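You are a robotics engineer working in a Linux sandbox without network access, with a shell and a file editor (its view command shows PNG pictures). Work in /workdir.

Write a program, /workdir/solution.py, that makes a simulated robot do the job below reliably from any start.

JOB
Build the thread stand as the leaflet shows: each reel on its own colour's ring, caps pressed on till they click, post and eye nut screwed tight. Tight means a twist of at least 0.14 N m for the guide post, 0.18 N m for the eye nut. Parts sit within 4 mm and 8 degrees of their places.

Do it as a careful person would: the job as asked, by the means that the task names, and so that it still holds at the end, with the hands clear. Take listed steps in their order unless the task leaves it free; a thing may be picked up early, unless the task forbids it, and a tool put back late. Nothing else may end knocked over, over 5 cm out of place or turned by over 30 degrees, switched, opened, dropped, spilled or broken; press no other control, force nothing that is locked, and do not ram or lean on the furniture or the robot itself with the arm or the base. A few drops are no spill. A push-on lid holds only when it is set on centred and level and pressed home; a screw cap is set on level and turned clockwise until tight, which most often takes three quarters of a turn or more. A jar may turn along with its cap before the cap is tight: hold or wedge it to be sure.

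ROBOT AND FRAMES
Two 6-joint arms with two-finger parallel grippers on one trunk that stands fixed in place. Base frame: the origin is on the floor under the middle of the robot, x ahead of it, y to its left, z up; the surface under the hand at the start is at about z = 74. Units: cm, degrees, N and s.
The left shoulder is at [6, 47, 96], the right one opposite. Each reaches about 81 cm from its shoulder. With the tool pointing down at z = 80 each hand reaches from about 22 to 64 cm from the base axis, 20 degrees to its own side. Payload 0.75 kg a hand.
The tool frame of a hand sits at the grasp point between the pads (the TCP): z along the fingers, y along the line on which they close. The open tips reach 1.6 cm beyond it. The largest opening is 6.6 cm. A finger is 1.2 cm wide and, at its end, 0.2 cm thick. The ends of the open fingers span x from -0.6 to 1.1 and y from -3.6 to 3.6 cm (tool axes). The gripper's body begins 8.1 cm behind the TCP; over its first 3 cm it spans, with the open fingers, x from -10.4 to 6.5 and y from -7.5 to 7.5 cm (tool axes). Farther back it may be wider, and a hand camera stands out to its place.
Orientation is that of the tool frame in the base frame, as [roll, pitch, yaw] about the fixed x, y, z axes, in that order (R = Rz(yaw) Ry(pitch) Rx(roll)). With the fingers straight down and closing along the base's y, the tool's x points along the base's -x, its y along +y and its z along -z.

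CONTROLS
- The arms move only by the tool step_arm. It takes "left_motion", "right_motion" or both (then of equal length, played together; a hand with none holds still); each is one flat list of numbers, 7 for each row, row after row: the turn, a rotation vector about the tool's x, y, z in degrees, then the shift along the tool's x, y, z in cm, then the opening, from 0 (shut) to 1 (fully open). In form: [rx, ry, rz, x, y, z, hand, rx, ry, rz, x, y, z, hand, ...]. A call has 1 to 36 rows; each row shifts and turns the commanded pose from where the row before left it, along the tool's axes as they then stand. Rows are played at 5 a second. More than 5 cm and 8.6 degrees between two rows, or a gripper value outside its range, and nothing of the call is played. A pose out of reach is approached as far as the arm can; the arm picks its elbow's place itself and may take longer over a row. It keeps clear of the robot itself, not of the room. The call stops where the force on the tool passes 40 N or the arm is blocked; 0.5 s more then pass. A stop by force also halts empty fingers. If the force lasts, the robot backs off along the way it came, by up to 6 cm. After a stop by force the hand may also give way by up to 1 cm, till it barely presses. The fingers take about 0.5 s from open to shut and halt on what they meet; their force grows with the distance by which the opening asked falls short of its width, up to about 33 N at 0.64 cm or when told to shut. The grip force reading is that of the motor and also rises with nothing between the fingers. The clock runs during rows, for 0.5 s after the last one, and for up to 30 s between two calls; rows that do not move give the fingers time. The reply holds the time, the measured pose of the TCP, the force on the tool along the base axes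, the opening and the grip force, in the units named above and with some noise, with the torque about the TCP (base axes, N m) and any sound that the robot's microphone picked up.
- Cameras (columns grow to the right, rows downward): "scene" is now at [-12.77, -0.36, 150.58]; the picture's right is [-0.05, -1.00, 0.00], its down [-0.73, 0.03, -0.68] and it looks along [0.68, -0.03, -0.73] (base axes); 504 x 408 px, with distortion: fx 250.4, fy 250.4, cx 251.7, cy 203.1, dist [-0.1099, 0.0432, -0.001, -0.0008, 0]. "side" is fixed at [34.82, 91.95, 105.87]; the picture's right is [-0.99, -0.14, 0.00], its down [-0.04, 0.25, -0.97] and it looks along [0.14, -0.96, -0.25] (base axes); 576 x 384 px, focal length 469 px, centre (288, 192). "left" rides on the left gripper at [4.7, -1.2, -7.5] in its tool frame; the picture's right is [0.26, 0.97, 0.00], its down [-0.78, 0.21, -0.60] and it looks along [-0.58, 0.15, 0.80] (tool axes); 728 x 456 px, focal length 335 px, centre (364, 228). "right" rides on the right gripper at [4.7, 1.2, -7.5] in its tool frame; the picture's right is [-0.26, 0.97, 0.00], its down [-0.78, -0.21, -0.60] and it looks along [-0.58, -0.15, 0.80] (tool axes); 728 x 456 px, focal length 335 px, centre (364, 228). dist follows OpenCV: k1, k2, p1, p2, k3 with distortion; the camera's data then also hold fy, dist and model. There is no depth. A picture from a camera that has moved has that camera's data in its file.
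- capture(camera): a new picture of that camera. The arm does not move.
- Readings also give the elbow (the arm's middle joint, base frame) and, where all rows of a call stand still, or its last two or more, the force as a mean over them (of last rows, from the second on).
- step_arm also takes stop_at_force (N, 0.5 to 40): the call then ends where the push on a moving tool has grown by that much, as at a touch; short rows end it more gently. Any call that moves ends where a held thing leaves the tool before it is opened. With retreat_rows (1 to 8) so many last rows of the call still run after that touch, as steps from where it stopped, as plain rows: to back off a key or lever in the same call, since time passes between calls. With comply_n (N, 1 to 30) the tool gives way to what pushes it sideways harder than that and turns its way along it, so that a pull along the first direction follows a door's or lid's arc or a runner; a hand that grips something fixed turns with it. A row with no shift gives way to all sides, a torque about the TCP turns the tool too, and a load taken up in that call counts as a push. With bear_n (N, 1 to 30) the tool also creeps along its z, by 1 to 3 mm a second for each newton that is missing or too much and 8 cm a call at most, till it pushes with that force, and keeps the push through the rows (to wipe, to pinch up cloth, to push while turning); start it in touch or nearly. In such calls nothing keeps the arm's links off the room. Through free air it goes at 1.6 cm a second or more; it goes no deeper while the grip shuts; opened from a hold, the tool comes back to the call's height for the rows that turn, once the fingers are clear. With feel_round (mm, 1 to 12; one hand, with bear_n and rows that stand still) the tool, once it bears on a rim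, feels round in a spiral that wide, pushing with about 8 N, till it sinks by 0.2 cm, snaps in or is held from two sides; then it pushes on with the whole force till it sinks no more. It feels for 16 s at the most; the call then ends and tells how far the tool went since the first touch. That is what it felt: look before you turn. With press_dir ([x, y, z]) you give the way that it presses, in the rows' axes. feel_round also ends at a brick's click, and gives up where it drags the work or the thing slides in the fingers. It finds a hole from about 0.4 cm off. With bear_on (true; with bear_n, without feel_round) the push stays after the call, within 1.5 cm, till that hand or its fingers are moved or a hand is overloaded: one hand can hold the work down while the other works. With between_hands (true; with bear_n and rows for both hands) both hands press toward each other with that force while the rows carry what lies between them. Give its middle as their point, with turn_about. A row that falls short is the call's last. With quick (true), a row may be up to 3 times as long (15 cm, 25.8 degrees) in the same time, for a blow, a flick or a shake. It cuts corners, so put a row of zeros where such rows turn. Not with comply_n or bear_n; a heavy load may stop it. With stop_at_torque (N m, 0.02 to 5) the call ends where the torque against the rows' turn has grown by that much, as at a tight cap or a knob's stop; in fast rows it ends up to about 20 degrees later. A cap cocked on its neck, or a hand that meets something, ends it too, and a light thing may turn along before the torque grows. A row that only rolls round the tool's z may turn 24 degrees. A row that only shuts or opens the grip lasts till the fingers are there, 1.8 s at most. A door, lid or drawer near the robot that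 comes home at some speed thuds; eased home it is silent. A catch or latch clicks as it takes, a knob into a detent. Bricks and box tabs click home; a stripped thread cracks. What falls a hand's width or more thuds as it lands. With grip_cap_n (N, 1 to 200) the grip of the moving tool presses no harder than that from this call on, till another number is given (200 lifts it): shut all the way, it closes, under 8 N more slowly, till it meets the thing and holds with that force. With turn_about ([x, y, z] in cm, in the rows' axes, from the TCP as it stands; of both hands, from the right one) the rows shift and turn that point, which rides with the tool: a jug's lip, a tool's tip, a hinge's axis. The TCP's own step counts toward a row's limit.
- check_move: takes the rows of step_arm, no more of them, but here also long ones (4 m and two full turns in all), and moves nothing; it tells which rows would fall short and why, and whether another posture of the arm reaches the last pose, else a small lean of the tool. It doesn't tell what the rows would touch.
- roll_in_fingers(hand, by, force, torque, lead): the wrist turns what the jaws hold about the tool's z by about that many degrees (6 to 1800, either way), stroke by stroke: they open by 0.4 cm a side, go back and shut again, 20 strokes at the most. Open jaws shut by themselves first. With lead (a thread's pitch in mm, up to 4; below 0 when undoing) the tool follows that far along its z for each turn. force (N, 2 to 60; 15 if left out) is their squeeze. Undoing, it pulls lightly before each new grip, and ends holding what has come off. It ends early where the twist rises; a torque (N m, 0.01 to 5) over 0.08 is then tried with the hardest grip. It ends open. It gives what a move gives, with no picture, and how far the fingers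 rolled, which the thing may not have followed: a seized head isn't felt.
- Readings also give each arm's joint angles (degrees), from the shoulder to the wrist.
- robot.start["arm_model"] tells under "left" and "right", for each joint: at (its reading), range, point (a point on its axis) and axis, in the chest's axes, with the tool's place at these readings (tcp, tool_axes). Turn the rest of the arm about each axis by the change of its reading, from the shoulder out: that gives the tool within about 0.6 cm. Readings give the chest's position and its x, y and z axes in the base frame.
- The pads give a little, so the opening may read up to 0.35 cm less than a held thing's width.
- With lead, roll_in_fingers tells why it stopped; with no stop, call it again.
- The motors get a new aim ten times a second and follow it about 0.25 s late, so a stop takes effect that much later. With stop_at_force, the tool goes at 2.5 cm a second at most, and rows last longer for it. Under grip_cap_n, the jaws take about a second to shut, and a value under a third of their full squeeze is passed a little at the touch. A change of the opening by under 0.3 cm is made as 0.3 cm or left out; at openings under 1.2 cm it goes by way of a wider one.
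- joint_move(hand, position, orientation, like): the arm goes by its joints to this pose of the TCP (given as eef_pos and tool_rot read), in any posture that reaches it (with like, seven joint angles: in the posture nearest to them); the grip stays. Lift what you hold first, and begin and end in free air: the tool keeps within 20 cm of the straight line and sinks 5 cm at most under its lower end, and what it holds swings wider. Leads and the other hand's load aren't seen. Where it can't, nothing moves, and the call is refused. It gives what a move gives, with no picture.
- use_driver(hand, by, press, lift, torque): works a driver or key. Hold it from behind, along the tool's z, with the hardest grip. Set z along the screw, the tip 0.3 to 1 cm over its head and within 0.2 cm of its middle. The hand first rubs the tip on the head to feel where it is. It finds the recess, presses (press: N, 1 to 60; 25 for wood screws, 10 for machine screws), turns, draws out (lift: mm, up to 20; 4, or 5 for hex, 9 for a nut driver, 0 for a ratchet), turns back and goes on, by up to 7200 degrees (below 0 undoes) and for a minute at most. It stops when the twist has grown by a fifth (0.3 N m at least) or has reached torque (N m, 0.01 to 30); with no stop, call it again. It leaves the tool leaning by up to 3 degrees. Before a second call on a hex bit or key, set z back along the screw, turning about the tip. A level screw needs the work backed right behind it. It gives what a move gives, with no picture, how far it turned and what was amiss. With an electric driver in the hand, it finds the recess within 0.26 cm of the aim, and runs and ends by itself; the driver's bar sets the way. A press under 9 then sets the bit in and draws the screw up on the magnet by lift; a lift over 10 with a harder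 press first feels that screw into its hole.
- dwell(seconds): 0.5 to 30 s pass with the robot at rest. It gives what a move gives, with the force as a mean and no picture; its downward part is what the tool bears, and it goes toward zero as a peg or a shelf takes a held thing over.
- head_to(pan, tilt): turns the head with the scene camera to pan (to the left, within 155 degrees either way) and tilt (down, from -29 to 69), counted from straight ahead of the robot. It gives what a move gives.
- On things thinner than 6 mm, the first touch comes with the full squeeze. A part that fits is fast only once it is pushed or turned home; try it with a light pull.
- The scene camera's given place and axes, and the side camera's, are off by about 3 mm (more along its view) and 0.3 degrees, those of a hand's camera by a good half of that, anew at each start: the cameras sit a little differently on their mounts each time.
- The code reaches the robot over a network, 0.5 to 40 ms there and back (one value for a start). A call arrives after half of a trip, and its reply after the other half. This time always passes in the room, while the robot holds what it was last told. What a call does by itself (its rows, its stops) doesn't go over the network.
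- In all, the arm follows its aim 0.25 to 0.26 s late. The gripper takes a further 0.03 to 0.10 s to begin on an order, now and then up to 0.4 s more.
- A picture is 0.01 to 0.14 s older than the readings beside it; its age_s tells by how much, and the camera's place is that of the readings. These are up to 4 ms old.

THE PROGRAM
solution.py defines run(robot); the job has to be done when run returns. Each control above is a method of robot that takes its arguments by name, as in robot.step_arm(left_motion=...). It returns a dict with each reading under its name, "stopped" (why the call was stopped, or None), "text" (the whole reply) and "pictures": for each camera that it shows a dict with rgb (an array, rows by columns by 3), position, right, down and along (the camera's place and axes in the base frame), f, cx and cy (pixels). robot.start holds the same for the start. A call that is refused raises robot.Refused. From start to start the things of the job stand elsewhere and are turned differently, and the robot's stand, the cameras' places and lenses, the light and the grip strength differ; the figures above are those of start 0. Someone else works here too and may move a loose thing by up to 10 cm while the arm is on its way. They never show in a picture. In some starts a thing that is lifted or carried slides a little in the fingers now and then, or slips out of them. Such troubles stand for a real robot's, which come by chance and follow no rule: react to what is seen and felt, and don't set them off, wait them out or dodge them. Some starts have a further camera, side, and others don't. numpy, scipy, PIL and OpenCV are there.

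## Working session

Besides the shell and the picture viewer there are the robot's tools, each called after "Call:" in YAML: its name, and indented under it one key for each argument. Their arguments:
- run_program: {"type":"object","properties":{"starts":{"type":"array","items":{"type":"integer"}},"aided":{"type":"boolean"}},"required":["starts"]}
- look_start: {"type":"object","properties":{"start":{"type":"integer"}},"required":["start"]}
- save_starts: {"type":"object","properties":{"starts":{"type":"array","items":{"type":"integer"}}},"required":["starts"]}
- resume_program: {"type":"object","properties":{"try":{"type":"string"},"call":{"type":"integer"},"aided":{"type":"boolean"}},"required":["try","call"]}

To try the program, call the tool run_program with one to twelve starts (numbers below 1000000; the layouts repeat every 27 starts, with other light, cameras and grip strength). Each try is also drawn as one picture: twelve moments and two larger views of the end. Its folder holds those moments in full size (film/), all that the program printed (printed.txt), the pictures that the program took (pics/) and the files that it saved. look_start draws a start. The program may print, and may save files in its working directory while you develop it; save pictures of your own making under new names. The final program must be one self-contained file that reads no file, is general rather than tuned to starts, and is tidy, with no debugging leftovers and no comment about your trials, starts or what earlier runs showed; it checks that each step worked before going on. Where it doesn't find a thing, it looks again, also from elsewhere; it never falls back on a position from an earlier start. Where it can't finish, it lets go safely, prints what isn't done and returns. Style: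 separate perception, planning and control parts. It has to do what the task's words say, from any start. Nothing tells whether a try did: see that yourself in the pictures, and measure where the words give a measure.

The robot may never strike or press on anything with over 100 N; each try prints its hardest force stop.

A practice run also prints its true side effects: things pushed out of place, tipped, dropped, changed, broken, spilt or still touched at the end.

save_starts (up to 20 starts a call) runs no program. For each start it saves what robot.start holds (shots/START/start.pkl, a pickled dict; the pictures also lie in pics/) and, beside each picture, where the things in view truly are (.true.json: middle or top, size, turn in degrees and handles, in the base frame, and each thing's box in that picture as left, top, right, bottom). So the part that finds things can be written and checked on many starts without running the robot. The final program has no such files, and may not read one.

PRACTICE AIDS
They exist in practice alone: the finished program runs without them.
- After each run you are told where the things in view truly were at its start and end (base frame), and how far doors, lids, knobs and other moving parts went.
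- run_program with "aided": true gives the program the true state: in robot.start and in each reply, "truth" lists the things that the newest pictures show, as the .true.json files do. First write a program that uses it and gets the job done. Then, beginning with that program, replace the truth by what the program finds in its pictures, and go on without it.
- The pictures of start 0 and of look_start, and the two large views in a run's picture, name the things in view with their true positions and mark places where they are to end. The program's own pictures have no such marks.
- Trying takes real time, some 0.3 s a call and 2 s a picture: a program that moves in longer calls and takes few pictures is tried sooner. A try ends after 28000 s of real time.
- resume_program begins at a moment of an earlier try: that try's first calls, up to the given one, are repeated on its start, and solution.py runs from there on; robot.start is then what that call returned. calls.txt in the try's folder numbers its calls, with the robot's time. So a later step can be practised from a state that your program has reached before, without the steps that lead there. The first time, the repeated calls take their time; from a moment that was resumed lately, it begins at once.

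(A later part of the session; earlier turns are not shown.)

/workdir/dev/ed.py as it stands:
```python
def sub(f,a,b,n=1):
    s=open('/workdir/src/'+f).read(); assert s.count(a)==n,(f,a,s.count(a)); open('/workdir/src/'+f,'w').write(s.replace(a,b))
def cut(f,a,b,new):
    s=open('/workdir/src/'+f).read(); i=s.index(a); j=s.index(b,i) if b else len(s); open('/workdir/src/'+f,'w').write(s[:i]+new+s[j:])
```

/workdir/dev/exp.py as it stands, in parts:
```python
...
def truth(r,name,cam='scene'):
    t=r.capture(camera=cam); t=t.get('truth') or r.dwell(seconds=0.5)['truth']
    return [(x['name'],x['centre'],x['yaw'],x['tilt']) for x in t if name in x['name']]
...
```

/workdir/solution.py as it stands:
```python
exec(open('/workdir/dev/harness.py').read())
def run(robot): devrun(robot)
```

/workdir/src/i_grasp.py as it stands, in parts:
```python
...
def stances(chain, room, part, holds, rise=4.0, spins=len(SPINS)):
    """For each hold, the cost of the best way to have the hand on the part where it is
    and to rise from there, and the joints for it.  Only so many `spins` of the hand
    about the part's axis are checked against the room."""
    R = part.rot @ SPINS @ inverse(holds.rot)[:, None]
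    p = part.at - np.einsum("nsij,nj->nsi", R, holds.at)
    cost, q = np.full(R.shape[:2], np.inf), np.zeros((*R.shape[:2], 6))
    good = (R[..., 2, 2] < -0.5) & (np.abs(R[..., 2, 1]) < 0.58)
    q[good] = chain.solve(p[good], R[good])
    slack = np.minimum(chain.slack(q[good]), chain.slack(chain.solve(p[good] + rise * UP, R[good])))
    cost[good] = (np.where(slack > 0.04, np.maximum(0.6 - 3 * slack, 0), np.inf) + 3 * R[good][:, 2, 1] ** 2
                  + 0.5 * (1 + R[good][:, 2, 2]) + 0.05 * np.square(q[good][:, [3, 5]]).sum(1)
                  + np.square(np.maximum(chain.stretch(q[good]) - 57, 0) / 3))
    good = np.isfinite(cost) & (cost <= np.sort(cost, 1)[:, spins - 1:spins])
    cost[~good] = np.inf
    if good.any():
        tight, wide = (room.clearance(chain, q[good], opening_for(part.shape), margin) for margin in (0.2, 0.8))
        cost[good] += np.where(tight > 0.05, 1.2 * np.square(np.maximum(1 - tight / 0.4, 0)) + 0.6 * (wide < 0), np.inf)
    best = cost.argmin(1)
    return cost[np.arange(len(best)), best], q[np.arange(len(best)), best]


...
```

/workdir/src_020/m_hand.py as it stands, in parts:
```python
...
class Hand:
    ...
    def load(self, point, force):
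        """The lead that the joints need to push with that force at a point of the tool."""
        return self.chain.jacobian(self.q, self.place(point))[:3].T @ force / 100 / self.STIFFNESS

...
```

```bash
cd /workdir; cat dev/mock.py; sed -n 1,40p dev/p1.py
```

```text
exec(open('/workdir/dev/harness.py').read())
exec(open('/workdir/dev/p1.py').read().split('def lean(')[0])
import types
class Mock:
    class Refused(Exception): pass
    def __init__(s,st):
        s.start=st; s.r={k:v for k,v in st.items() if k!='pictures'}; s.c={x:Chain(st,x) for x in SIDES}
        s.cmd={x:tool_reading(st,x) for x in SIDES}; s.q={x:s.c[x].ideal_joints(*s.cmd[x]) for x in SIDES}; s.grip=0.72; s.tw=0.1; s.floor=None
    def step_arm(s,**k):
        side='left' if 'left_motion' in k else 'right'; rows=np.reshape(k[side+'_motion'],(-1,7)); c=s.c[side]; p,R=s.cmd[side]; text=''
        assert 1<=len(rows)<=36; m=3 if k.get('quick') else 1
        for row in rows:
            assert np.linalg.norm(row[:3])<=8.6*m and np.linalg.norm(row[3:6])<=5*m and 0<=row[6]<=1,row
            p,R=p+R@row[3:6],R@exp_rot(rad(row[:3])); a=c.ideal_joints(p,R); s.q[side]=np.clip(s.q[side],a-Hand.FRICTION,a+Hand.FRICTION)
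            if np.linalg.norm(c.ideal_pose(a)[0]-p)>0.3: text='out of reach'
        s.cmd[side]=(p,R); P,Q=c.ideal_pose(s.q[side])
        if text: s.cmd[side]=(P,Q)
        s.r=dict(s.r,**{side+'_eef_pos':P,side+'_tool_rot':Rotation.from_matrix(Q).as_euler('xyz',degrees=True),side+'_grip_width':6.6*row[6] or s.grip,side+'_moment':-s.tw*Q[:,2],'text':text,'time':s.r['time']+0.2*len(rows)+0.5})
        return s.r
class F:
    def __init__(s,t,*a): s.thing=t; s.support=0.9; s.count=200; s.clear=True
def go(n,slide=0):
    chains,B=layout(n); st=pickle.load(open(f'/workdir/shots/{n}/start.pkl','rb')); m=Mock(st); g=globals(); rng=np.random.default_rng(n); C=collections.Counter()
    class J(Job):
        def find_bench(s):
            s.bench=B
            for h in s.hands: h.follow(between(h.chain,h.goal,s.parked(h)))
        def survey(s): return True
        def refit_base(s,v): pass
        def relocate_base(s): pass
        def study(s,p): log('study'); return []
        def hunt(s): raise SystemExit('hunt')
        def take(s,h,p,*a): m.grip=2*p.shape.radius-0.1; C[p.kind]+=1; Job.take(s,h,p,*a); m.grip=0.72 if not B.mounted() and False else m.grip
        def haul(s,st): m.grip=0.72; Job.haul(s,st)
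        def stroke(s,h,sh,*a): C['st']+=1; m.tw=0.1 if C['st']%5 else 0.5; o=Job.stroke(s,h,sh,*a); m.tw=0.1; return o
        def push_in(s,h,seat,rim): return Job.push_in(s,h,seat,rim and rim+0.3)
        def move(s,h,q,*a):
            try: Job.move(s,h,q,*a)
            except Trouble:
                R=s.airspace(); sys.stdout.write('NOWAY %s %s from %s lean %d to %s lean %d ups %s\n'%(h.side,h.held and h.held.kind,h.pose()[0],deg(math.acos(-h.pose()[1][2,2])),h.chain.pose(q)[0],deg(math.acos(-h.chain.pose(q)[1][2,2])),[[(int(h.chain.pose(l[-1])[0][2]),round(float(R.clearance(h.chain,l[-1:],4,1.0,h.held)[0]),1)) for l in (rising(h.chain,x,k) for k in (0,5,13,22))] for x in (h.goal,q)])); raise
    Hand.look=lambda h:types.SimpleNamespace(at=h.chain.eye(h.q)[0],q=h.q,chain=h.chain)
    def held_in(v,held,doubt):
        if slide and doubt>0.1:
            T=rot_y(rng.normal()*0.07*(0.3 if held.shape is POST else 1)); return Part(held.shape,Gripper.PAD+T@(held.at-Gripper.PAD)+rng.normal(size=3)*[0.08,0,0.08],T@held.axis,held.kind)
        return held
    g.update(Fit=F,follow_up=lambda p,v,b,*a:F(rested(p,b,p.at+UP) or p),held_in=held_in,seen_in=lambda seat,v:F(seat.filled()))
    out=[]; g['print']=lambda *a:out.append(' '.join(map(str,a))[9:70]); t=time.process_time(); j=J(m)
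    try: j.build(); j.persist(j.leave,until=np.inf)
    except (Trouble,SystemExit) as e: out.append('GIVEUP %s'%e)
    sys.stdout.write('%d t%d cpu%d rss%d takes %s %s\n'%(n,m.r['time'],time.process_time()-t,resource.getrusage(0).ru_maxrss/1000,' '.join('%s%d'%(k[:2],v) for k,v in C.items()),out)); sys.stdout.flush()
for n in eval(sys.argv[1]): go(n,int(sys.argv[2]))
exec(open('/workdir/dev/data.py').read())
import json
KIND.update({'spindle':'spindle','guide post':'post'})
def layout(n):
    T={}
    for m in (n,n+27):
        for f in glob.glob(f'/workdir/shots/{m}/pics/*.true.json'):
            for t in json.load(open(f))['things']:
                if not any(np.linalg.norm(V(*t['centre'])-k)<1.2 for k in T): T[tuple(t['centre'])]=t
    T=list(T.values()); st=pickle.load(open(f'/workdir/shots/{n}/start.pkl','rb')); chains=[Chain(st,s) for s in SIDES]
    tb=[t for t in T if t['name']=='thread stand base'][0]; tp=[t for t in T if t['name']=='guide post'][0]
    mat=Mat(V(tp['centre'][0]-7,tp['centre'][1]+14,75.1),np.eye(3)); base=Base(V(*tb['centre'][:2],78.3),rot_z(rad(tb['yaw']+90)))
    p=st['pictures']['scene']; B=Bench(mat,base,[Block([(mat.at[0]+17+b,y,74+u) for b,u in ((-0.5,0),(5,31),(20,31),(20,0)) for y in (-26,26)])]); B.loose=B.stocked()
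    for t in T:
        k=KIND.get(t['name'])
        if k in (None,'spindle','post'): continue
        ax=(rot_z(rad(t['yaw']))@rot_y(rad(t['tilt'])))[:,2]; part=Part(KINDS[k][0],t['centre'],ax,k)
        if 5<t['tilt']<85 or 95<t['tilt']<175:
            best=None
            for h in (0,90,180,270) if part.shape is not REEL else (0,180):
                c=Part(part.shape,t['centre'],(rot_z(rad(t['yaw']+h))@rot_y(rad(t['tilt'])))[:,2],k); d=c.dots(0.3); g=(d[:,2]-B.floor(d)).min()
                if best is None or g>best[0]: best=(g,c)
            part=best[1]
        B.loose.append(part)
    return chains,B
def lean(c,q): R=c.pose(q)[1]; return int(deg(math.acos(min(1,-R[2,2]))))
def carry(chains,B,part,seat,avoid=None):
    o=''
    for i in range(5):
        r=Relay(chains,B,part,seat,avoid); cost,arm,hold,q=r.first(part)
        if not np.isfinite(cost): return o+' NONE',None
        q2,rest=r.then(chains[arm],hold); B.loose.remove(part)
        o+=('%.1f'%cost if i==0 else '')+'LR'[arm]+'%d>%d'%(lean(chains[arm],q),lean(chains[arm],q2))
        if rest is None: seat.part=seat.filled(); return o,seat.part
        part=Part(rest.shape,rest.at,rest.axis,part.kind); B.loose.append(part)
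        if seat is None: return o,part
    return o+' LOOP',None
if __name__=='__main__':
  for n in map(int,sys.argv[1].split(',')):
    t0=time.time(); chains,B=layout(n); stops=haul_plan(B,chains); sw=sweep_of(B.base,stops); o=[]
```

```bash
cd /workdir; cat > /tmp/e.py <<'E'
exec(open('/workdir/dev/ed.py').read())
sub('i_grasp.py','''        cost[good] += np.where(tight > 0.05, 1.2 * np.square(np.maximum(1 - tight / 0.4, 0)) + 0.6 * (wide < 0), np.inf)
''','''        cramped = 1.2 * np.square(np.maximum(1 - tight / 0.4, 0)) + 0.6 * (wide < 0) + 4 * (tight < 0.05)
        cost[good] += np.where(tight > -0.3, cramped, np.inf)
''')
E
python /tmp/e.py; for s in 291 295; do echo == $s; awk '/enter eye nut/{f=1} f' runs/020_start$s/log.txt | cut -c1-330 | head -62; done
```

```text
== 291
#702 t1232 enter eye nut lean 0
    #717 t1255 hover r 0.02 t 0.08 z 0.38 | peck r -0.09 t 0.14 z -0.17 | end r -0.09 t 0.14 z -0.17 False sunk -0.00
    #725 t1264 hover r 0.04 t 0.04 z 0.50 | peck r -0.06 t 0.10 z -0.20 | end r -0.06 t 0.10 z -0.20 False sunk 0.01
    #732 t1273 hover r 0.09 t -0.04 z 0.19 | peck r -0.04 t 0.08 z -0.16 | end r -0.04 t 0.08 z -0.16 False sunk -0.02
      trim failed #746 t1291
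    #752 t1298 hover r 0.08 t 0.08 z 0.42 | peck r 0.11 t 0.07 z 0.03 | end r 0.11 t 0.07 z 0.03 False sunk -0.20
    #760 t1307 hover r -0.06 t -0.04 z 0.62 | peck r -0.12 t 0.01 z -0.19 | end r -0.12 t 0.01 z -0.19 False sunk 0.01
    #770 t1320 hover r 0.18 t 0.00 z 0.49 | peck r 0.10 t -0.03 z -0.05 | end r 0.10 t -0.03 z -0.05 False sunk -0.22
    #780 t1332 hover r -0.14 t -0.07 z 0.25 | peck r -0.11 t 0.08 z -0.17 | end r -0.11 t 0.08 z -0.17 False sunk -0.03
    #791 t1346 hover r 0.04 t -0.21 z 0.61 | peck r -0.03 t -0.23 z 0.04 | end r -0.03 t -0.23 z 0.04 False sunk -0.25
    #798 t1354 hover r 0.02 t 0.15 z 0.56 | peck r -0.03 t 0.04 z -0.18 | end r -0.03 t 0.04 z -0.18 False sunk -0.03
    #807 t1366 hover r 0.25 t -0.14 z 0.56 | peck r 0.22 t -0.17 z 0.06 | end r 0.22 t -0.17 z 0.06 False sunk -0.25
    #813 t1372 hover r -0.18 t 0.09 z 0.35 | peck r -0.17 t 0.01 z -0.16 | end r -0.17 t 0.01 z -0.16 False sunk -0.05
    #820 t1380 hover r 0.07 t 0.23 z 0.57 | peck r -0.07 t 0.15 z -0.16 | end r -0.07 t 0.15 z -0.16 False sunk -0.04
    #827 t1388 hover r -0.07 t -0.23 z 0.33 | peck r -0.09 t -0.24 z 0.04 | end r -0.09 t -0.24 z 0.04 False sunk -0.25
!!! Setback: the nut won't go in.
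#830 t1391 recover [('left', 3.96, None), ('right', 2.37, 'nut')]
#833 t1394 set_down [50.04 -30.63 76.65] [0.00 0.00 1.00] lean 2
      TRUTH #834 eye nut [50.1, -30.4, 79.5] 1
    left [('nut', [50.1, -30.4, 76.7], 0)]
    seen eye nut 0.16/204 [0.11 0.01 -0.25] 0.4
#845 t1421 take nut right [50.06 -30.43 76.68] [0.00 0.00 1.00] lean 0 pitch 0 hold [0.35 0.00 0.30]
    held [0.34 0.03 0.34] 0 w 2.39
#855 t1449 enter eye nut lean 0
    #870 t1471 hover r 0.01 t 0.04 z 0.29 | peck r -0.10 t -0.07 z -0.19 | end r -0.10 t -0.07 z -0.19 True sunk 0.21
    seen eye nut 0.70/183 [0.01 -0.11 0.65] 1.0
    seen eye nut 0.75/265 [0.03 -0.10 0.43] 0.9
#879 t1484 screw eye nut lift 0.43
    seen eye nut 0.69/197 [-0.00 -0.10 0.60] 0.9
 *0.08    #890 t1504 stroke [36.17 -3.17 93.54] idle 0.08 0.07 0.05 0.10 0.03 0.08 0.07 0.07 -> False j6 150 w 2.39
   #900 step_arm None ['heard: thud']
      TRUTH #900 eye nut [11.5, -14.2, 5.5] 119
    #902 t1524 stroke [36.20 -3.03 93.37] idle 0.07!!! Setback: the fingers missed the nut.
#906 t1531 recover [('left', 3.96, None), ('right', 3.96, None)]
#909 t1535 screw eye nut lift 0.35
    seen eye nut 0.24/189 [0.11 0.14 0.03] 2.5
 *0.08    #919 t1555 stroke [36.18 -3.12 93.55] idle 0.08   #920 step_arm stopped in row 2 (right hand): the held thing left the tool; the commanded pose is now the measured one ['stopped in row 2 (right hand): the held thing left the tool; the commanded pose is now the measured one']
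!!! Setback: the right hand stopped: stopped in row 2 (right hand): the held thing left the tool; the commanded pose is now the measured one.
#923 t1561 recover [('left', 3.96, None), ('right', 4.0, None)]
#926 t1564 screw eye nut lift 0.35
    seen eye nut 0.26/158 [0.23 0.14 -0.26] 0.4
 *0.08    #935 t1583 stroke [36.14 -3.06 93.55] idle 0.08!!! Setback: the fingers missed the nut.
#939 t1591 recover [('left', 3.96, None), ('right', 4.0, None)]
#942 t1594 screw eye nut lift 0.35
    seen eye nut 0.24/182 [0.22 0.17 -0.19] 2.1
 *0.07    #951 t1613 stroke [36.18 -2.99 93.61] idle 0.07!!! Setback: the fingers missed the nut.
#955 t1620 recover [('left', 3.96, None), ('right', 4.0, None)]
#958 t1623 screw eye nut lift 0.35
    seen eye nut 0.23/183 [0.18 0.09 -0.05] 2.6
 *0.07    #967 t1642 stroke [36.17 -3.01 93.62] idle 0.07!!! Setback: the fingers missed the nut.
#971 t1649 recover [('left', 3.96, None), ('right', 4.0, None)]
#974 t1652 screw eye nut lift 0.35
    seen eye nut 0.22/182 [0.12 0.14 -0.04] 1.6
 *0.06    #981 t1668 stroke [36.17 -3.08 93.49] idle 0.07!!! Setback: the fingers missed the nut.
#985 t1676 recover [('left', 3.96, None), ('right', 4.0, None)]
#988 t1679 screw eye nut lift 0.35
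    seen eye nut 0.23/181 [0.19 0.14 -0.12] 2.0
 *0.08    #999 t1701 stroke [36.14 -2.96 93.38] idle 0.08!!! Setback: the fingers missed the nut.
#1003 t1708 recover [('left', 3.96, None), ('right', 4.0, None)]
#1006 t1711 screw eye nut lift 0.35
    seen eye nut 0.22/183 [0.16 0.01 -0.05] 1.9
 *0.08    #1016 t1731 stroke [36.25 -3.10 93.60] idle 0.08!!! Setback: the fingers missed the nut.
== 295
#733 t1343 enter eye nut lean 0
    #744 t1359 hover r 0.00 t -0.06 z 0.50 | peck r 0.07 t -0.06 z -0.11 | end r 0.07 t -0.06 z -0.11 False sunk -0.01
    #752 t1369 hover r -0.04 t -0.03 z 0.21 | peck r -0.04 t -0.04 z 0.02 | end r -0.04 t -0.04 z 0.02 False sunk -0.17
    #758 t1376 hover r 0.07 t -0.01 z 0.58 | peck r 0.10 t -0.01 z -0.19 | end r 0.10 t -0.01 z -0.19 False sunk 0.02
    #765 t1384 hover r -0.14 t 0.03 z 0.49 | peck r -0.12 t 0.07 z 0.03 | end r -0.12 t 0.07 z 0.03 False sunk -0.19
    #771 t1390 hover r 0.03 t 0.05 z 0.30 | peck r 0.10 t -0.07 z -0.20 | end r 0.10 t -0.07 z -0.20 False sunk -0.00
    #778 t1398 hover r -0.04 t -0.14 z 0.41 | peck r -0.03 t -0.13 z -0.02 | end r -0.03 t -0.13 z -0.02 False sunk -0.20
    #786 t1408 hover r 0.10 t 0.06 z 0.43 | peck r 0.12 t -0.10 z -0.18 | end r 0.12 t -0.10 z -0.18 False sunk -0.02
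    #796 t1421 hover r -0.08 t -0.03 z 0.55 | peck r -0.10 t -0.04 z -0.00 | end r -0.10 t -0.04 z -0.00 False sunk -0.22
    #804 t1430 hover r 0.10 t -0.18 z 0.33 | peck r 0.07 t -0.23 z -0.01 | end r 0.07 t -0.23 z -0.01 False sunk -0.21
    #811 t1438 hover r -0.07 t 0.09 z 0.42 | peck r -0.06 t -0.02 z -0.24 | end r -0.06 t -0.02 z -0.24 False sunk -0.00
    #818 t1447 hover r 0.24 t -0.07 z 0.35 | peck r 0.28 t -0.10 z -0.01 | end r 0.28 t -0.10 z -0.01 False sunk -0.23
    #825 t1455 hover r -0.24 t 0.07 z 0.56 | peck r -0.16 t 0.06 z -0.20 | end r -0.16 t 0.06 z -0.20 False sunk -0.02
    #832 t1463 hover r 0.07 t 0.22 z 0.42 | peck r 0.05 t 0.19 z 0.00 | end r 0.05 t 0.19 z 0.00 False sunk -0.22
    #839 t1471 hover r -0.04 t -0.19 z 0.48 | peck r -0.05 t -0.17 z 0.05 | end r -0.05 t -0.17 z 0.05 False sunk -0.23
!!! Setback: the nut won't go in.
#842 t1475 recover [('left', 4.0, None), ('right', 2.39, 'nut')]
#845 t1478 set_down [49.18 -28.69 76.65] [0.00 0.00 1.00] lean 4
    left [('nut', [49.2, -28.3, 76.6], 0)]
    seen eye nut 0.15/264 [0.13 0.12 -0.14] 0.1
#857 t1504 take nut right [49.17 -28.32 76.64] [0.00 -0.00 1.00] lean 0 pitch 0 hold [0.35 0.00 0.30]
    held [0.40 -0.03 0.32] 0 w 2.39
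#865 t1526 enter eye nut lean 0
    #877 t1544 hover r 0.01 t -0.06 z 0.32 | peck r -0.11 t 0.11 z -0.22 | end r -0.11 t 0.11 z -0.22 True sunk 0.21
    seen eye nut 0.73/194 [-0.14 -0.04 0.51] 1.2
#882 t1550 screw eye nut lift 0.51
    seen eye nut 0.70/203 [-0.17 -0.04 0.61] 0.5
 *0.09    #889 t1562 stroke [41.16 -7.33 93.60] idle 0.09 0.09 0.04 0.09 0.09 0.10 0.10 0.08 -> False j6 150 w 2.39
    #900 t1581 stroke [41.14 -7.42 93.63] idle 0.09 0.10 0.13 0.09 0.09 0.09 0.13 0.07 -> False j6 150 w 2.42
    #911 t1601 stroke [41.14 -7.36 93.50] idle 0.09 0.09 0.10 0.13 0.05 0.04 0.11 0.10 -> False j6 150 w 2.42
    #922 t1620 stroke [41.18 -7.30 93.43] idle 0.09 0.10 0.13 0.12 0.08 0.10 0.10 0.11 -> False j6 150 w 2.42
    #933 t1640 stroke [41.25 -7.40 93.31] idle 0.10 0.07 0.17 *0.12 0.10 0.10 0.11 0.07 0.12 -> False j6 150 w 2.42
    #946 t1660 stroke [41.25 -7.36 93.25] idle 0.10 0.10 0.15 *0.10 0.09 0.11 0.08 0.08 0.09 -> False j6 150 w 2.42
    #959 t1681 stroke [41.18 -7.38 93.21] idle 0.09 0.11 0.14 0.08 0.06 0.11 0.06 0.08 -> False j6 150 w 2.39
    #970 t1700 stroke [41.25 -7.39 93.19] idle 0.09 0.10 0.10 0.11 0.10 0.13 0.13 0.25 *0.21 TIGHTEN 0.42 *0.33 0.45 *0.37 0.46 *0.38 -> True j6 159 w 2.39
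    seen eye nut 0.80/195 [-0.18 0.03 -0.04] 0.6
!!! The thread stand is built.
```

```bash
cd /workdir; cat > dev/a8.py <<'E'
import pickle,glob,sys
for run in sorted(glob.glob('runs/020_*')+glob.glob('runs/019_*')):
    try: T=pickle.load(open(run+'/truth.pkl','rb'))
    except Exception: continue
    o=[];last=None
    for n,t,tr in T:
        d={x['name']:x for x in tr if isinstance(x,dict)}
        x=d.get('eye nut'); p=d.get('guide post')
        if x and x['centre'][2]>93 and x['centre'][2]<95.3 and p:
            s=(x['centre'][2],x['tilt'],round(x['yaw']),round(x['centre'][0]-p['centre'][0],1),round(x['centre'][1]-p['centre'][1],1))
            if s!=last: o.append('#%d z%.1f t%d y%d d(%.1f,%.1f)'%(n,*s))
            last=s
    if o: print(run[-3:],' | '.join(o[-9:]))
E
python dev/a8.py; sed -n '868,903p' runs/020_start291/calls.txt | cut -c1-150
```

```text
279 #953 z94.3 t0 y20 d(0.0,0.0) | #956 z94.3 t0 y11 d(0.0,0.0) | #960 z94.3 t0 y8 d(0.0,0.0) | #963 z94.3 t0 y6 d(0.0,0.0) | #964 z94.3 t0 y5 d(0.0,0.0) | #966 z94.3 t0 y4 d(0.0,0.0) | #974 z94.3 t0 y3 d(0.0,0.0) | #982 z94.3 t0 y2 d(0.0,0.0) | #988 z94.3 t0 y1 d(0.0,0.0)
280 #1076 z94.3 t0 y-27 d(0.0,0.0) | #1083 z94.3 t0 y-70 d(0.0,0.0) | #1086 z94.3 t0 y-93 d(0.0,0.0) | #1089 z94.3 t0 y-98 d(0.0,0.0) | #1092 z94.3 t0 y-102 d(0.0,0.0) | #1123 z94.3 t0 y-103 d(0.0,0.0) | #1124 z94.3 t0 y-104 d(0.0,0.0) | #1150 z94.3 t0 y-107 d(0.0,0.0) | #1180 z94.3 t0 y-106 d(0.0,0.0)
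281 #1047 z94.3 t0 y-29 d(0.0,-0.1) | #1048 z94.3 t0 y-31 d(0.0,0.0) | #1049 z94.3 t0 y-32 d(0.0,-0.1) | #1051 z94.3 t0 y-34 d(0.0,0.0) | #1054 z94.3 t0 y-35 d(0.0,0.0) | #1055 z94.3 t0 y-36 d(0.0,0.0) | #1057 z94.3 t0 y-37 d(0.0,0.0) | #1060 z94.3 t0 y-38 d(0.0,0.1) | #1061 z94.3 t0 y-39 d(0.0,0.0)
285 #1186 z94.3 t0 y87 d(0.0,0.0) | #1187 z94.3 t0 y45 d(0.0,0.1) | #1188 z94.3 t0 y1 d(0.0,0.1) | #1189 z94.3 t0 y-22 d(0.0,0.1) | #1190 z94.3 t0 y-22 d(0.0,0.0) | #1194 z94.3 t0 y-23 d(0.0,0.0) | #1197 z94.3 t0 y-25 d(0.0,0.0) | #1200 z94.3 t0 y-27 d(0.0,0.0) | #1203 z94.3 t0 y-29 d(0.0,0.0)
287 #1182 z94.3 t0 y-70 d(0.0,-0.1) | #1184 z94.3 t0 y-70 d(0.0,0.0) | #1185 z94.3 t0 y-71 d(0.0,0.0) | #1187 z94.3 t0 y-71 d(-0.1,0.0) | #1188 z94.3 t0 y-70 d(0.0,0.0) | #1193 z94.3 t0 y-69 d(0.0,0.0) | #1232 z94.3 t0 y-70 d(0.0,0.0) | #1251 z94.3 t0 y-71 d(0.0,-0.1) | #1252 z94.3 t0 y-71 d(0.0,0.0)
291 #873 z94.9 t0 y69 d(0.1,0.1) | #891 z94.9 t0 y69 d(0.1,0.0) | #893 z95.2 t1 y-18 d(0.0,0.0) | #894 z95.1 t1 y-62 d(-0.2,-0.1) | #895 z95.1 t1 y-106 d(-0.3,0.1) | #896 z95.1 t1 y-150 d(-0.4,0.2) | #897 z95.1 t1 y166 d(-0.2,0.4) | #898 z95.1 t0 y127 d(0.0,0.3) | #899 z94.7 t29 y132 d(0.1,1.4)
295 #973 z94.3 t0 y-57 d(0.0,0.0) | #974 z94.3 t0 y-101 d(0.0,0.0) | #975 z94.3 t0 y-144 d(0.0,0.0) | #976 z94.3 t0 y172 d(0.0,0.0) | #977 z94.3 t0 y154 d(0.0,0.0) | #978 z94.3 t0 y152 d(0.0,0.0) | #982 z94.3 t0 y151 d(0.0,0.0) | #985 z94.3 t0 y149 d(0.0,0.0) | #988 z94.3 t0 y147 d(0.0,0.0)
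868 1468.0 s step_arm
869 1469.5 s step_arm
870 1471.0 s step_arm
871 1472.3 s step_arm
872 1473.4 s step_arm
873 1474.9 s step_arm
874 1476.6 s step_arm
875 1476.6 s capture
876 1481.0 s step_arm
877 1481.0 s capture
878 1484.3 s step_arm
879 1484.3 s capture
880 1490.1 s step_arm
881 1490.1 s capture
882 1492.6 s step_arm
883 1495.5 s step_arm
884 1497.1 s step_arm
885 1498.6 s step_arm
886 1500.1 s step_arm
887 1501.6 s step_arm
888 1502.5 s step_arm
889 1503.2 s step_arm
890 1504.0 s step_arm
891 1506.5 s step_arm
892 1507.8 s step_arm
893 1509.1 s step_arm
894 1510.4 s step_arm
895 1511.8 s step_arm
896 1513.1 s step_arm
897 1514.4 s step_arm
898 1515.7 s step_arm
899 1517.2 s step_arm
900 1522.2 s step_arm
901 1523.7 s step_arm
902 1524.6 s step_arm
903 1527.7 s step_arm
```

```bash
cd /workdir; for s in 279 281 285; do echo == $s; awk '/enter eye nut/{f=1} f' runs/020_start$s/log.txt | grep -v "hover.*False" | cut -c1-420 | head -34; done
```

```text
== 279
#789 t1382 enter eye nut lean 0
    #803 t1404 hover r 0.07 t 0.00 z 0.39 | peck r -0.06 t 0.09 z -0.24 | end r -0.06 t 0.09 z -0.24 True sunk 0.22
    seen eye nut 0.69/195 [-0.13 -0.04 0.62] 1.3
    seen eye nut 0.73/319 [-0.11 0.01 0.50] 0.1
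#812 t1416 screw eye nut lift 0.50
    seen eye nut 0.63/211 [-0.12 -0.02 0.62] 1.5
 *0.10    #821 t1434 stroke [41.17 -6.73 93.63] idle 0.10 0.09 0.11 0.10 0.13 0.11 0.10 0.10 -> False j6 150 w 2.4
    #835 t1458 stroke [41.21 -6.69 93.49] idle 0.10 0.15 *0.10 0.13 0.15 0.14 0.12 0.12 0.13 -> False j6 150 w 2.4
    #849 t1480 stroke [41.30 -6.67 93.68] idle 0.11 0.13 0.14 0.12 0.14 0.13 0.13 0.15 -> False j6 150 w 2.4
    #861 t1501 stroke [41.25 -6.59 93.44] idle 0.12 0.12 0.15 0.09 0.14 0.12 0.12 0.10 -> False j6 150 w 2.4
    #873 t1522 stroke [41.26 -6.69 93.47] idle 0.12 0.10 0.10 0.11 0.13 0.10 0.09 0.11 -> False j6 150 w 2.4
    #887 t1546 stroke [41.33 -6.60 93.27] idle 0.12 0.14 0.11 0.11 0.14 0.11 0.18 *0.14 0.10 -> False j6 150 w 2.4
    #904 t1573 stroke [41.18 -6.69 93.36] idle 0.12!!! Setback: the fingers missed the nut.
#908 t1580 recover [('left', 3.98, None), ('right', 3.98, None)]
#911 t1583 screw eye nut lift 0.02
    seen eye nut 0.64/208 [-0.12 0.00 0.26] 1.1
 *0.09    #922 t1604 stroke [41.29 -6.64 93.18] idle 0.09 0.15 *0.11 0.13 0.13 0.11 0.10 0.11 0.10 -> False j6 150 w 2.4
    #938 t1630 stroke [41.26 -6.57 93.33] idle 0.10 0.13 0.10 0.10 0.13 0.13 0.14 0.08 -> False j6 150 w 2.4
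    #951 t1652 stroke [41.32 -6.66 93.32] idle 0.11 0.20 *0.16 0.27 *0.23 TIGHTEN 0.34 *0.26 0.38 *0.30 0.31 *0.28 0.30 *0.25 0.24 0.24 0.23 0.17 0.18 0.14 0.29 0.39 *0.29 0.39 *0.34 0.41 *0.38 0.37 -> True j6 -20 w 2.4
    seen eye nut 0.68/190 [-0.12 0.05 -0.03] 0.8
!!! The thread stand is built.
== 281
#873 t1522 enter eye nut lean 0
    #884 t1541 hover r 0.04 t -0.01 z 0.50 | peck r 0.06 t -0.19 z -0.13 | end r 0.06 t -0.19 z -0.13 True sunk 0.20
    seen eye nut 0.69/187 [0.24 -0.07 0.63] 1.3
    seen eye nut 0.69/300 [0.22 -0.06 0.60] 0.5
!!! Setback: the eye nut isn't seen in its place.
#893 t1554 recover [('left', 4.0, None), ('right', 3.94, None)]
#896 t1560 take nut right [35.33 -0.70 94.86] [-0.01 -0.01 1.00] lean 6 pitch 6 hold [0.27 0.00 0.30]
      trim failed #906 t1577
    held [0.44 -0.00 0.72] 6 w 2.38
#909 t1580 enter eye nut lean 6
    #925 t1602 hover r -0.09 t 0.01 z 0.37 | peck r -0.16 t 0.05 z -0.16 | end r -0.16 t 0.05 z -0.16 True sunk 0.19
    seen eye nut 0.66/194 [-0.08 -0.07 0.49] 1.2
#931 t1613 screw eye nut lift 0.49
    seen eye nut 0.67/190 [-0.10 -0.05 0.52] 0.6
 *0.09    #941 t1635 stroke [35.33 -0.68 93.74] idle 0.09 0.12 0.10 0.10 0.08 0.11 0.11 0.08 -> False j6 150 w 2.45
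    #956 t1662 stroke [35.42 -0.54 93.53] idle 0.10 0.10 0.10 0.11 0.13 0.08 0.05 0.10 -> False j6 150 w 2.41
    #969 t1684 stroke [35.33 -0.61 93.48] idle 0.10 0.10 0.10 0.07 0.10 0.13 0.12 0.11 -> False j6 150 w 2.41
    #982 t1707 stroke [35.39 -0.62 93.43] idle 0.10 0.11 0.08 0.09 0.11 0.08 0.09 0.09 -> False j6 150 w 2.41
    #996 t1732 stroke [35.34 -0.73 93.36] idle 0.10 0.11 0.13 0.15 *0.12 0.10 0.12 0.10 0.09 -> False j6 150 w 2.39
    #1017 t1765 stroke [35.31 -0.61 93.22] idle 0.10 0.13 0.11 0.10 0.11 0.09 0.11 0.09 -> False j6 150 w 2.41
    #1035 t1796 stroke [35.35 -0.66 93.12] idle 0.10 0.10 0.11 0.09 0.11 0.29 *0.22 TIGHTEN 0.29 *0.25 0.33 *0.27 0.39 *0.32 0.45 *0.36 0.46 *0.38 0.45 *0.38 0.43 *0.39 -> True j6 89 w 2.39
    seen eye nut 0.50/186 [-0.08 -0.03 0.07] 1.5
!!! The thread stand is built.
== 285
#917 t1573 enter eye nut lean 0
!!! Setback: the nut won't go in.
#1055 t1746 recover [('left', 3.96, None), ('right', 2.38, 'nut')]
#1058 t1749 set_down [50.43 -31.65 76.65] [0.00 0.00 1.00] lean 2
    left [('nut', [50.2, -31.5, 76.6], 0)]
    seen eye nut 0.16/275 [0.11 -0.22 -0.01] 3.8
#1071 t1776 take nut right [50.22 -31.54 76.63] [0.00 0.00 1.00] lean 0 pitch 0 hold [0.35 0.00 0.30]
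    held [0.32 0.01 0.26] 0 w 2.41
#1081 t1796 enter eye nut lean 0
    #1089 t1808 hover r 0.02 t 0.05 z 0.36 | peck r -0.08 t 0.13 z -0.10 | end r -0.08 t 0.13 z -0.10 True sunk 0.20
    seen eye nut 0.76/187 [-0.12 0.01 0.51] 1.2
#1094 t1814 screw eye nut lift 0.51
    seen eye nut 0.72/196 [-0.13 -0.00 0.61] 0.9
 *0.09    #1101 t1825 stroke [35.47 -2.02 93.68] idle 0.09 0.09 0.13 0.13 0.12 0.13 0.12 0.16 -> False j6 150 w 2.41
    #1112 t1844 stroke [35.48 -2.01 93.60] idle 0.12 0.10 0.10 0.13 0.13 0.13 0.10 0.14 -> False j6 150 w 2.41
    #1123 t1864 stroke [35.50 -2.03 93.50] idle 0.13 0.14 0.12 0.12 0.15 0.11 0.13 0.13 -> False j6 150 w 2.41
    #1134 t1883 stroke [35.45 -2.03 93.43] idle 0.13 0.14 0.13 0.14 0.13 0.10 0.13 0.14 -> False j6 150 w 2.41
    #1145 t1902 stroke [35.46 -1.98 93.39] idle 0.13 0.12 0.13 0.14 0.10 0.07 0.12 0.10 -> False j6 150 w 2.41
    #1156 t1921 stroke [35.48 -2.05 93.13] idle 0.13 0.11 0.13 0.11 0.13 0.15 0.14 0.12 -> False j6 150 w 2.41
    #1167 t1940 stroke [35.53 -1.95 93.15] idle 0.13 0.13 0.15 0.13 0.15 0.14 0.14 0.13 -> False j6 150 w 2.41
    #1182 t1965 stroke [35.41 -1.93 92.99] idle 0.13 0.09 0.11 0.10 0.11 0.13 0.16 0.23 *0.20 TIGHTEN 0.36 *0.29 0.41 *0.33 0.46 *0.37 0.44 *0.38 0.41 *0.33 0.38 -> True j6 168 w 2.45
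    seen eye nut 0.80/150 [-0.12 -0.05 -0.08] 1.0
!!! The thread stand is built.
```

```bash
cd /workdir; cat > dev/a9.py <<'E'
import pickle,glob,sys
for s,lo,hi in ((279,802,850),(280,0,0),(281,883,895),(281,924,960),(285,1088,1113),(291,869,894),(295,876,902)):
    T=pickle.load(open(f'runs/020_start{s}/truth.pkl','rb')); o=[]
    for n,t,tr in T:
        d={x['name']:x for x in tr if isinstance(x,dict)}
        x=d.get('eye nut'); p=d.get('guide post')
        if x and p and lo<=n<=hi: o.append('#%d z%.1f y%d (%.1f,%.1f)'%(n,x['centre'][2],x['yaw'],x['centre'][0]-p['centre'][0],x['centre'][1]-p['centre'][1]))
    print(s,' | '.join(o))
E
python dev/a9.py; for s in 280 287; do echo == $s; awk '/enter eye nut/{f=1} f' runs/020_start$s/log.txt | grep -v "hover.*False" | grep -v "False j6 150" | cut -c1-520 | head -30; done
```

```text
279 #802 z95.5 y-51 (0.1,0.2) | #803 z95.5 y-51 (0.1,0.1) | #804 z94.9 y-51 (0.0,0.1) | #805 z94.9 y-51 (0.0,0.0) | #806 z94.9 y-52 (0.0,0.0) | #808 z94.9 y-52 (0.0,0.0) | #810 z94.9 y-52 (0.0,0.0) | #812 z94.9 y-52 (0.0,0.0) | #814 z94.9 y-52 (0.0,0.0) | #822 z94.9 y-51 (0.0,0.0) | #823 z95.2 y-95 (0.1,-0.2) | #824 z95.2 y-139 (-0.1,-0.2) | #825 z95.1 y177 (-0.3,-0.1) | #826 z95.1 y133 (-0.4,0.0) | #827 z95.1 y89 (-0.3,0.2) | #828 z95.1 y45 (-0.2,0.2) | #829 z94.9 y1 (0.0,0.0) | #830 z94.9 y1 (0.0,0.0) | #837 z94.9 y-42 (0.0,0.0) | #838 z94.9 y-42 (0.0,0.0) | #840 z94.9 y-86 (0.0,0.0) | #841 z94.8 y-130 (0.0,0.0) | #842 z94.8 y-174 (0.0,0.0) | #843 z94.8 y142 (0.0,0.0) | #844 z94.8 y98 (0.0,0.0) | #845 z94.8 y59 (0.0,0.0) | #850 z94.8 y59 (0.0,0.0)
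280 
281 #883 z95.3 y-20 (-0.3,-0.1) | #884 z95.5 y-21 (-0.2,0.1) | #885 z94.9 y-20 (0.0,0.0) | #886 z94.9 y-20 (0.0,0.0) | #887 z94.9 y-20 (0.0,0.0) | #889 z94.9 y-20 (0.0,0.0) | #891 z94.9 y-20 (0.0,0.0) | #893 z94.9 y-20 (0.0,0.0)
281 #924 z95.7 y-23 (0.1,0.2) | #925 z95.4 y-23 (0.1,0.1) | #926 z94.9 y-23 (0.0,0.0) | #927 z94.8 y-178 (0.0,0.0) | #928 z94.8 y-178 (0.0,0.1) | #929 z94.8 y-178 (0.0,0.0) | #931 z94.8 y-178 (0.0,0.0) | #934 z94.8 y-178 (0.0,0.0) | #943 z94.8 y139 (0.0,0.0) | #944 z94.8 y95 (0.0,0.0) | #945 z94.8 y51 (0.0,0.0) | #946 z94.8 y7 (0.0,0.0) | #947 z94.8 y-37 (0.0,0.0) | #948 z94.8 y-81 (0.0,0.0) | #949 z94.8 y-118 (0.0,0.0) | #957 z94.8 y-118 (0.0,0.0) | #958 z94.7 y-161 (0.0,0.0) | #959 z94.7 y155 (0.0,0.0) | #960 z94.7 y120 (0.0,0.0)
285 #1088 z95.4 y158 (0.1,0.0) | #1089 z95.4 y158 (0.1,0.0) | #1090 z94.9 y158 (0.0,0.0) | #1091 z94.9 y158 (0.0,-0.1) | #1092 z94.9 y158 (0.0,-0.1) | #1094 z94.9 y158 (0.0,-0.1) | #1096 z94.9 y158 (0.0,-0.1) | #1102 z94.9 y159 (0.0,0.0) | #1103 z95.1 y115 (0.2,-0.1) | #1104 z95.1 y71 (0.2,-0.1) | #1105 z95.1 y27 (0.0,0.0) | #1106 z94.9 y-16 (0.0,0.0) | #1107 z94.9 y-60 (0.0,0.0) | #1108 z94.9 y-104 (0.0,0.0) | #1109 z94.9 y-144 (0.0,0.0) | #1113 z94.9 y-142 (0.0,0.0)
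291 #869 z95.7 y69 (0.1,0.3) | #870 z95.4 y69 (0.0,0.2) | #871 z94.9 y69 (0.0,0.0) | #872 z94.9 y69 (0.1,0.0) | #873 z94.9 y69 (0.1,0.1) | #875 z94.9 y69 (0.1,0.1) | #877 z94.9 y69 (0.1,0.1) | #879 z94.9 y69 (0.1,0.1) | #881 z94.9 y69 (0.1,0.1) | #891 z94.9 y69 (0.1,0.0) | #892 z95.3 y26 (0.0,0.0) | #893 z95.2 y-18 (0.0,0.0) | #894 z95.1 y-62 (-0.2,-0.1)
295 #877 z95.4 y-31 (0.2,0.0) | #878 z94.9 y-31 (0.0,0.0) | #879 z94.9 y-31 (0.1,0.0) | #880 z94.9 y-31 (0.1,0.0) | #882 z94.9 y-31 (0.1,0.0) | #884 z94.9 y-31 (0.1,0.0) | #890 z94.9 y-29 (0.1,0.0) | #891 z95.2 y-73 (0.2,-0.1) | #892 z95.2 y-117 (0.1,-0.2) | #893 z95.2 y-161 (-0.1,-0.2) | #894 z94.9 y157 (0.0,-0.1) | #895 z94.9 y112 (0.0,0.0) | #896 z94.9 y69 (0.0,0.0) | #897 z94.9 y31 (0.0,0.0) | #901 z94.9 y32 (0.0,-0.1) | #902 z94.8 y-12 (0.0,-0.1)
== 280
#959 t1800 enter eye nut lean 0
    #968 t1813 hover r -0.03 t -0.01 z 0.60 | peck r -0.07 t -0.00 z -0.18 | end r -0.07 t -0.00 z -0.18 True sunk 0.19
    seen eye nut 0.73/186 [-0.05 -0.03 0.63] 1.4
    seen eye nut 0.78/314 [-0.05 -0.01 0.54] 0.8
#977 t1826 screw eye nut lift 0.54
    seen eye nut 0.72/201 [-0.08 -0.00 0.57] 1.4
    #1081 t2001 stroke [40.27 -6.35 93.27] idle 0.11 0.19 *0.13 0.23 *0.17 0.18 *0.17   #1092 step_arm stopped in row 4 (right hand): the held thing left the tool; the commanded pose is now the measured one ['stopped in row 4 (right hand): the held thing left the tool; the commanded pose is now the measured one']
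!!! Setback: the right hand stopped: stopped in row 4 (right hand): the held thing left the tool; the commanded pose is now the measured one.
#1095 t2018 recover [('left', 4.01, None), ('right', 3.99, None)]
#1098 t2022 screw eye nut lift 0.00
#1104 t2036 relocated [39.37 -7.15 78.30] -77.9
!!! Setback: the base wasn't where it had been.
#1104 t2036 recover [('left', 4.01, None), ('right', 3.99, None)]
#1108 t2040 screw eye nut lift -0.00
    seen eye nut 0.72/199 [-0.09 -0.01 0.02] 0.4
 *0.10    #1121 t2063 stroke [39.35 -7.07 93.17] idle 0.10 0.20 *0.19 TIGHTEN 0.24 *0.22 0.26 *0.22 0.01   #1134 step_arm stopped in row 2 (right hand): the held thing left the tool; the commanded pose is now the measured one ['stopped in row 2 (right hand): the held thing left the tool; the commanded pose is now the measured one']
!!! Setback: the right hand stopped: stopped in row 2 (right hand): the held thing left the tool; the commanded pose is now the measured one.
#1137 t2081 recover [('left', 4.01, None), ('right', 3.99, None)]
#1140 t2084 screw eye nut lift -0.00
    seen eye nut 0.73/199 [-0.08 -0.01 0.02] 0.6
 *0.10    #1147 t2097 stroke [39.55 -7.22 93.13] idle 0.10 0.13 0.01   #1151 step_arm stopped in row 4 (right hand): the held thing left the tool; the commanded pose is now the measured one ['stopped in row 4 (right hand): the held thing left the tool; the commanded pose is now the measured one']
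!!! Setback: the right hand stopped: stopped in row 4 (right hand): the held thing left the tool; the commanded pose is now the measured one.
#1154 t2108 recover [('left', 4.01, None), ('right', 3.99, None)]
#1157 t2112 screw eye nut lift -0.00
#1163 t2125 relocated [39.05 -8.41 78.30] -78.6
!!! Setback: the base wasn't where it had been.
#1163 t2125 recover [('left', 4.01, None), ('right', 3.99, None)]
#1166 t2128 screw eye nut lift -0.00
    seen eye nut 0.72/200 [-0.07 0.00 -0.04] 0.7
 *0.09    #1175 t2145 stroke [39.01 -8.41 93.21] idle 0.09 0.14 *0.14   #1180 step_arm stopped in row 4 (right hand): the held thing left the tool; the commanded pose is now the measured one ['stopped in row 4 (right hand): the held thing left the tool; the commanded pose is now the measured one']
== 287
#743 t1254 enter eye nut lean 0
      in hand #795 t1320 moved [-0.06 0.01 0.31] 3.3 deg
      trim failed #843 t1384
!!! Setback: the nut isn't between the fingers as it should be.
#847 t1387 recover [('left', 3.98, None), ('right', 0.33, 'nut')]
    seen eye nut 0.83/276 [-0.12 -0.35 0.59] 0.8
#856 t1399 screw eye nut lift 0.59
    seen eye nut 0.75/192 [-0.06 -0.08 0.59] 0.5
    #945 t1554 stroke [35.79 -3.34 93.34] idle 0.10 0.11 0.09 0.11 0.15 0.11 0.10 0.25 *0.19 TIGHTEN 0.21 *0.20 0.29 *0.22 0.33 *0.25 0.33 *0.27 0.34 *0.30 0.33 *0.28 -> False j6 168 w 2.42
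    #978 t1593 stroke [35.77 -3.32 93.28] idle 0.10 0.28 *0.22 TIGHTEN 0.33 *0.27 0.34 *0.26 0.28 *0.23 0.29 *0.22 0.23 0.16 0.16 0.10 0.21 0.28 *0.25 0.40 *0.33 0.33 0.22 0.27 0.23 -> False j6 -59 w 2.44
    #1015 t1630 stroke [35.74 -3.32 93.18] idle 0.10 0.24 *0.22 TIGHTEN 0.40 *0.32 0.34 *0.28 0.31 0.28 0.25 0.18 0.21 0.17 0.14 0.25 0.33 *0.26 0.34 *0.30 0.33 *0.28 0.29 0.28 -> False j6 -59 w 2.44
    #1052 t1669 stroke [35.73 -3.27 93.27] idle 0.10 0.17 *0.14 0.18 *0.17 0.09 0.19 *0.19 TIGHTEN 0.25 *0.22 0.20 0.21 0.16 0.10 0.20 0.23 *0.23 0.38 *0.32 0.31 0.32 *0.28 0.18 0.23 0.21 0.18 0.07 -> False j6 72 w 2.4
    #1095 t1717 stroke [35.70 -3.33 93.03] idle 0.11 0.16 *0.12 0.20 *0.18 TIGHTEN 0.24 *0.21 0.24 *0.20 0.21 *0.16 0.11 0.09 0.19 0.30 *0.27 0.36 *0.32 0.30 0.34 *0.32 0.20 0.18 0.21 0.20 0.28 -> False j6 -16 w 2.35
    #1134 t1756 stroke [35.79 -3.33 93.25] idle 0.10 0.06 0.20 *0.17 0.12   #1141 step_arm stopped in row 4 (right hand): the held thing left the tool; the commanded pose is now the measured one ['stopped in row 4 (right hand): the held thing left the tool; the commanded pose is now the measured one']
!!! Setback: the right hand stopped: stopped in row 4 (right hand): the held thing left the tool; the commanded pose is now the measured one.
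#1144 t1771 recover [('left', 3.98, None), ('right', 4.0, None)]
#1147 t1774 screw eye nut lift 0.00
#1153 t1788 relocated [34.86 -4.25 78.30] -95.5
!!! Setback: the base wasn't where it had been.
#1153 t1788 recover [('left', 3.98, None), ('right', 4.0, None)]
#1156 t1791 screw eye nut lift -0.00
    seen eye nut 0.69/206 [0.00 -0.07 0.10] 1.2
 *0.08    #1165 t1808 stroke [34.87 -4.24 93.06] idle 0.08 0.11 0.30 *0.25 TIGHTEN 0.31 *0.29 0.33 *0.28 0.18 0.20 0.23 0.27 0.34 *0.30 0.35 *0.30 0.04 0.06 0.10 0.17 0.15   #1193 step_arm stopped in row 2 (right hand): the held thing left the tool; the commanded pose is now the measured one ['stopped in row 2 (right hand): the held thing left the tool; the commanded pose is now the measured one']
!!! Setback: the right hand stopped: stopped in row 2 (right hand): the held thing left the tool; the commanded pose is now the measured one.
#1196 t1841 recover [('left', 3.98, None), ('right', 4.0, None)]
#1199 t1844 screw eye nut lift -0.00
#1205 t1858 relocated [34.40 -5.44 78.30] -95.1
!!! Setback: the base wasn't where it had been.
#1205 t1858 recover [('left', 3.98, None), ('right', 4.0, None)]
#1208 t1861 screw eye nut lift -0.00
```

```bash
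cd /workdir; grep -l "stop_at_torque" -r dev src_019 runs/*/solution.py 2>/dev/null | head -20; grep -n "stop_at_torque" -r dev src_019 | cut -c1-220 | head; grep -h "torque" runs/01[2-9]*/log.txt runs/00*/printed.txt runs/01*/printed.txt 2>/dev/null | cut -c1-200 | sort | uniq -c | sort -rn | head; for s in 279 280 287 295; do awk '/screw guide post/{f=1} /take disc/{f=0} f' runs/020_start$s/log.txt | cut -c1-300 | tail -3; done
```

```text
    #685 t1188 stroke [41.35 -6.60 90.29] idle 0.12 0.12 0.11 0.08 0.13 0.09 0.14 0.13 -> False j6 150 w 2.52
    #699 t1212 stroke [41.29 -6.64 90.01] idle 0.12 0.13 0.33 *0.32 TIGHTEN 0.39 *0.34 0.37 *0.37 -> True j6 -59 w 2.45
    seen guide post 0.63/122 [-0.01 -0.01 0.11] 0.5
    #804 t1473 stroke [40.37 -6.38 89.91] idle 0.10 0.13 0.18 *0.13 0.14 0.11 0.15 0.15 0.09 -> False j6 150 w 2.46
    #820 t1498 stroke [40.31 -6.51 89.78] idle 0.11 0.13 0.11 0.21 *0.21 TIGHTEN 0.28 *0.27 0.28 *0.28 0.30 *0.30 0.34 *0.35 -> True j6 -8 w 2.46
    seen guide post 0.69/144 [0.00 0.05 0.10] 0.2
    #661 t1135 stroke [35.87 -3.02 90.25] idle 0.11 0.11 0.09 0.12 0.12 0.15 0.11 0.07 -> False j6 150 w 2.46
    #674 t1157 stroke [35.80 -2.95 90.04] idle 0.11 0.10 0.16 *0.17 0.02 0.25 *0.28 TIGHTEN 0.27 *0.27 0.30 *0.30 0.23 0.25 0.19 0.21 0.36 *0.35 0.41 *0.37 -> True j6 51 w 2.44
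    seen guide post 0.64/137 [-0.01 0.06 0.13] 0.1
    #632 t1151 stroke [41.44 -6.81 89.93] idle 0.11 0.13 0.08 0.12 0.10 0.12 0.13 0.14 -> False j6 150 w 2.45
    #644 t1172 stroke [41.42 -6.82 89.88] idle 0.11 0.07 0.11 0.41 *0.38 TIGHTEN 0.50 *0.48 -> True j6 -17 w 2.48
    seen guide post 0.63/134 [-0.01 -0.02 0.15] 0.4
```

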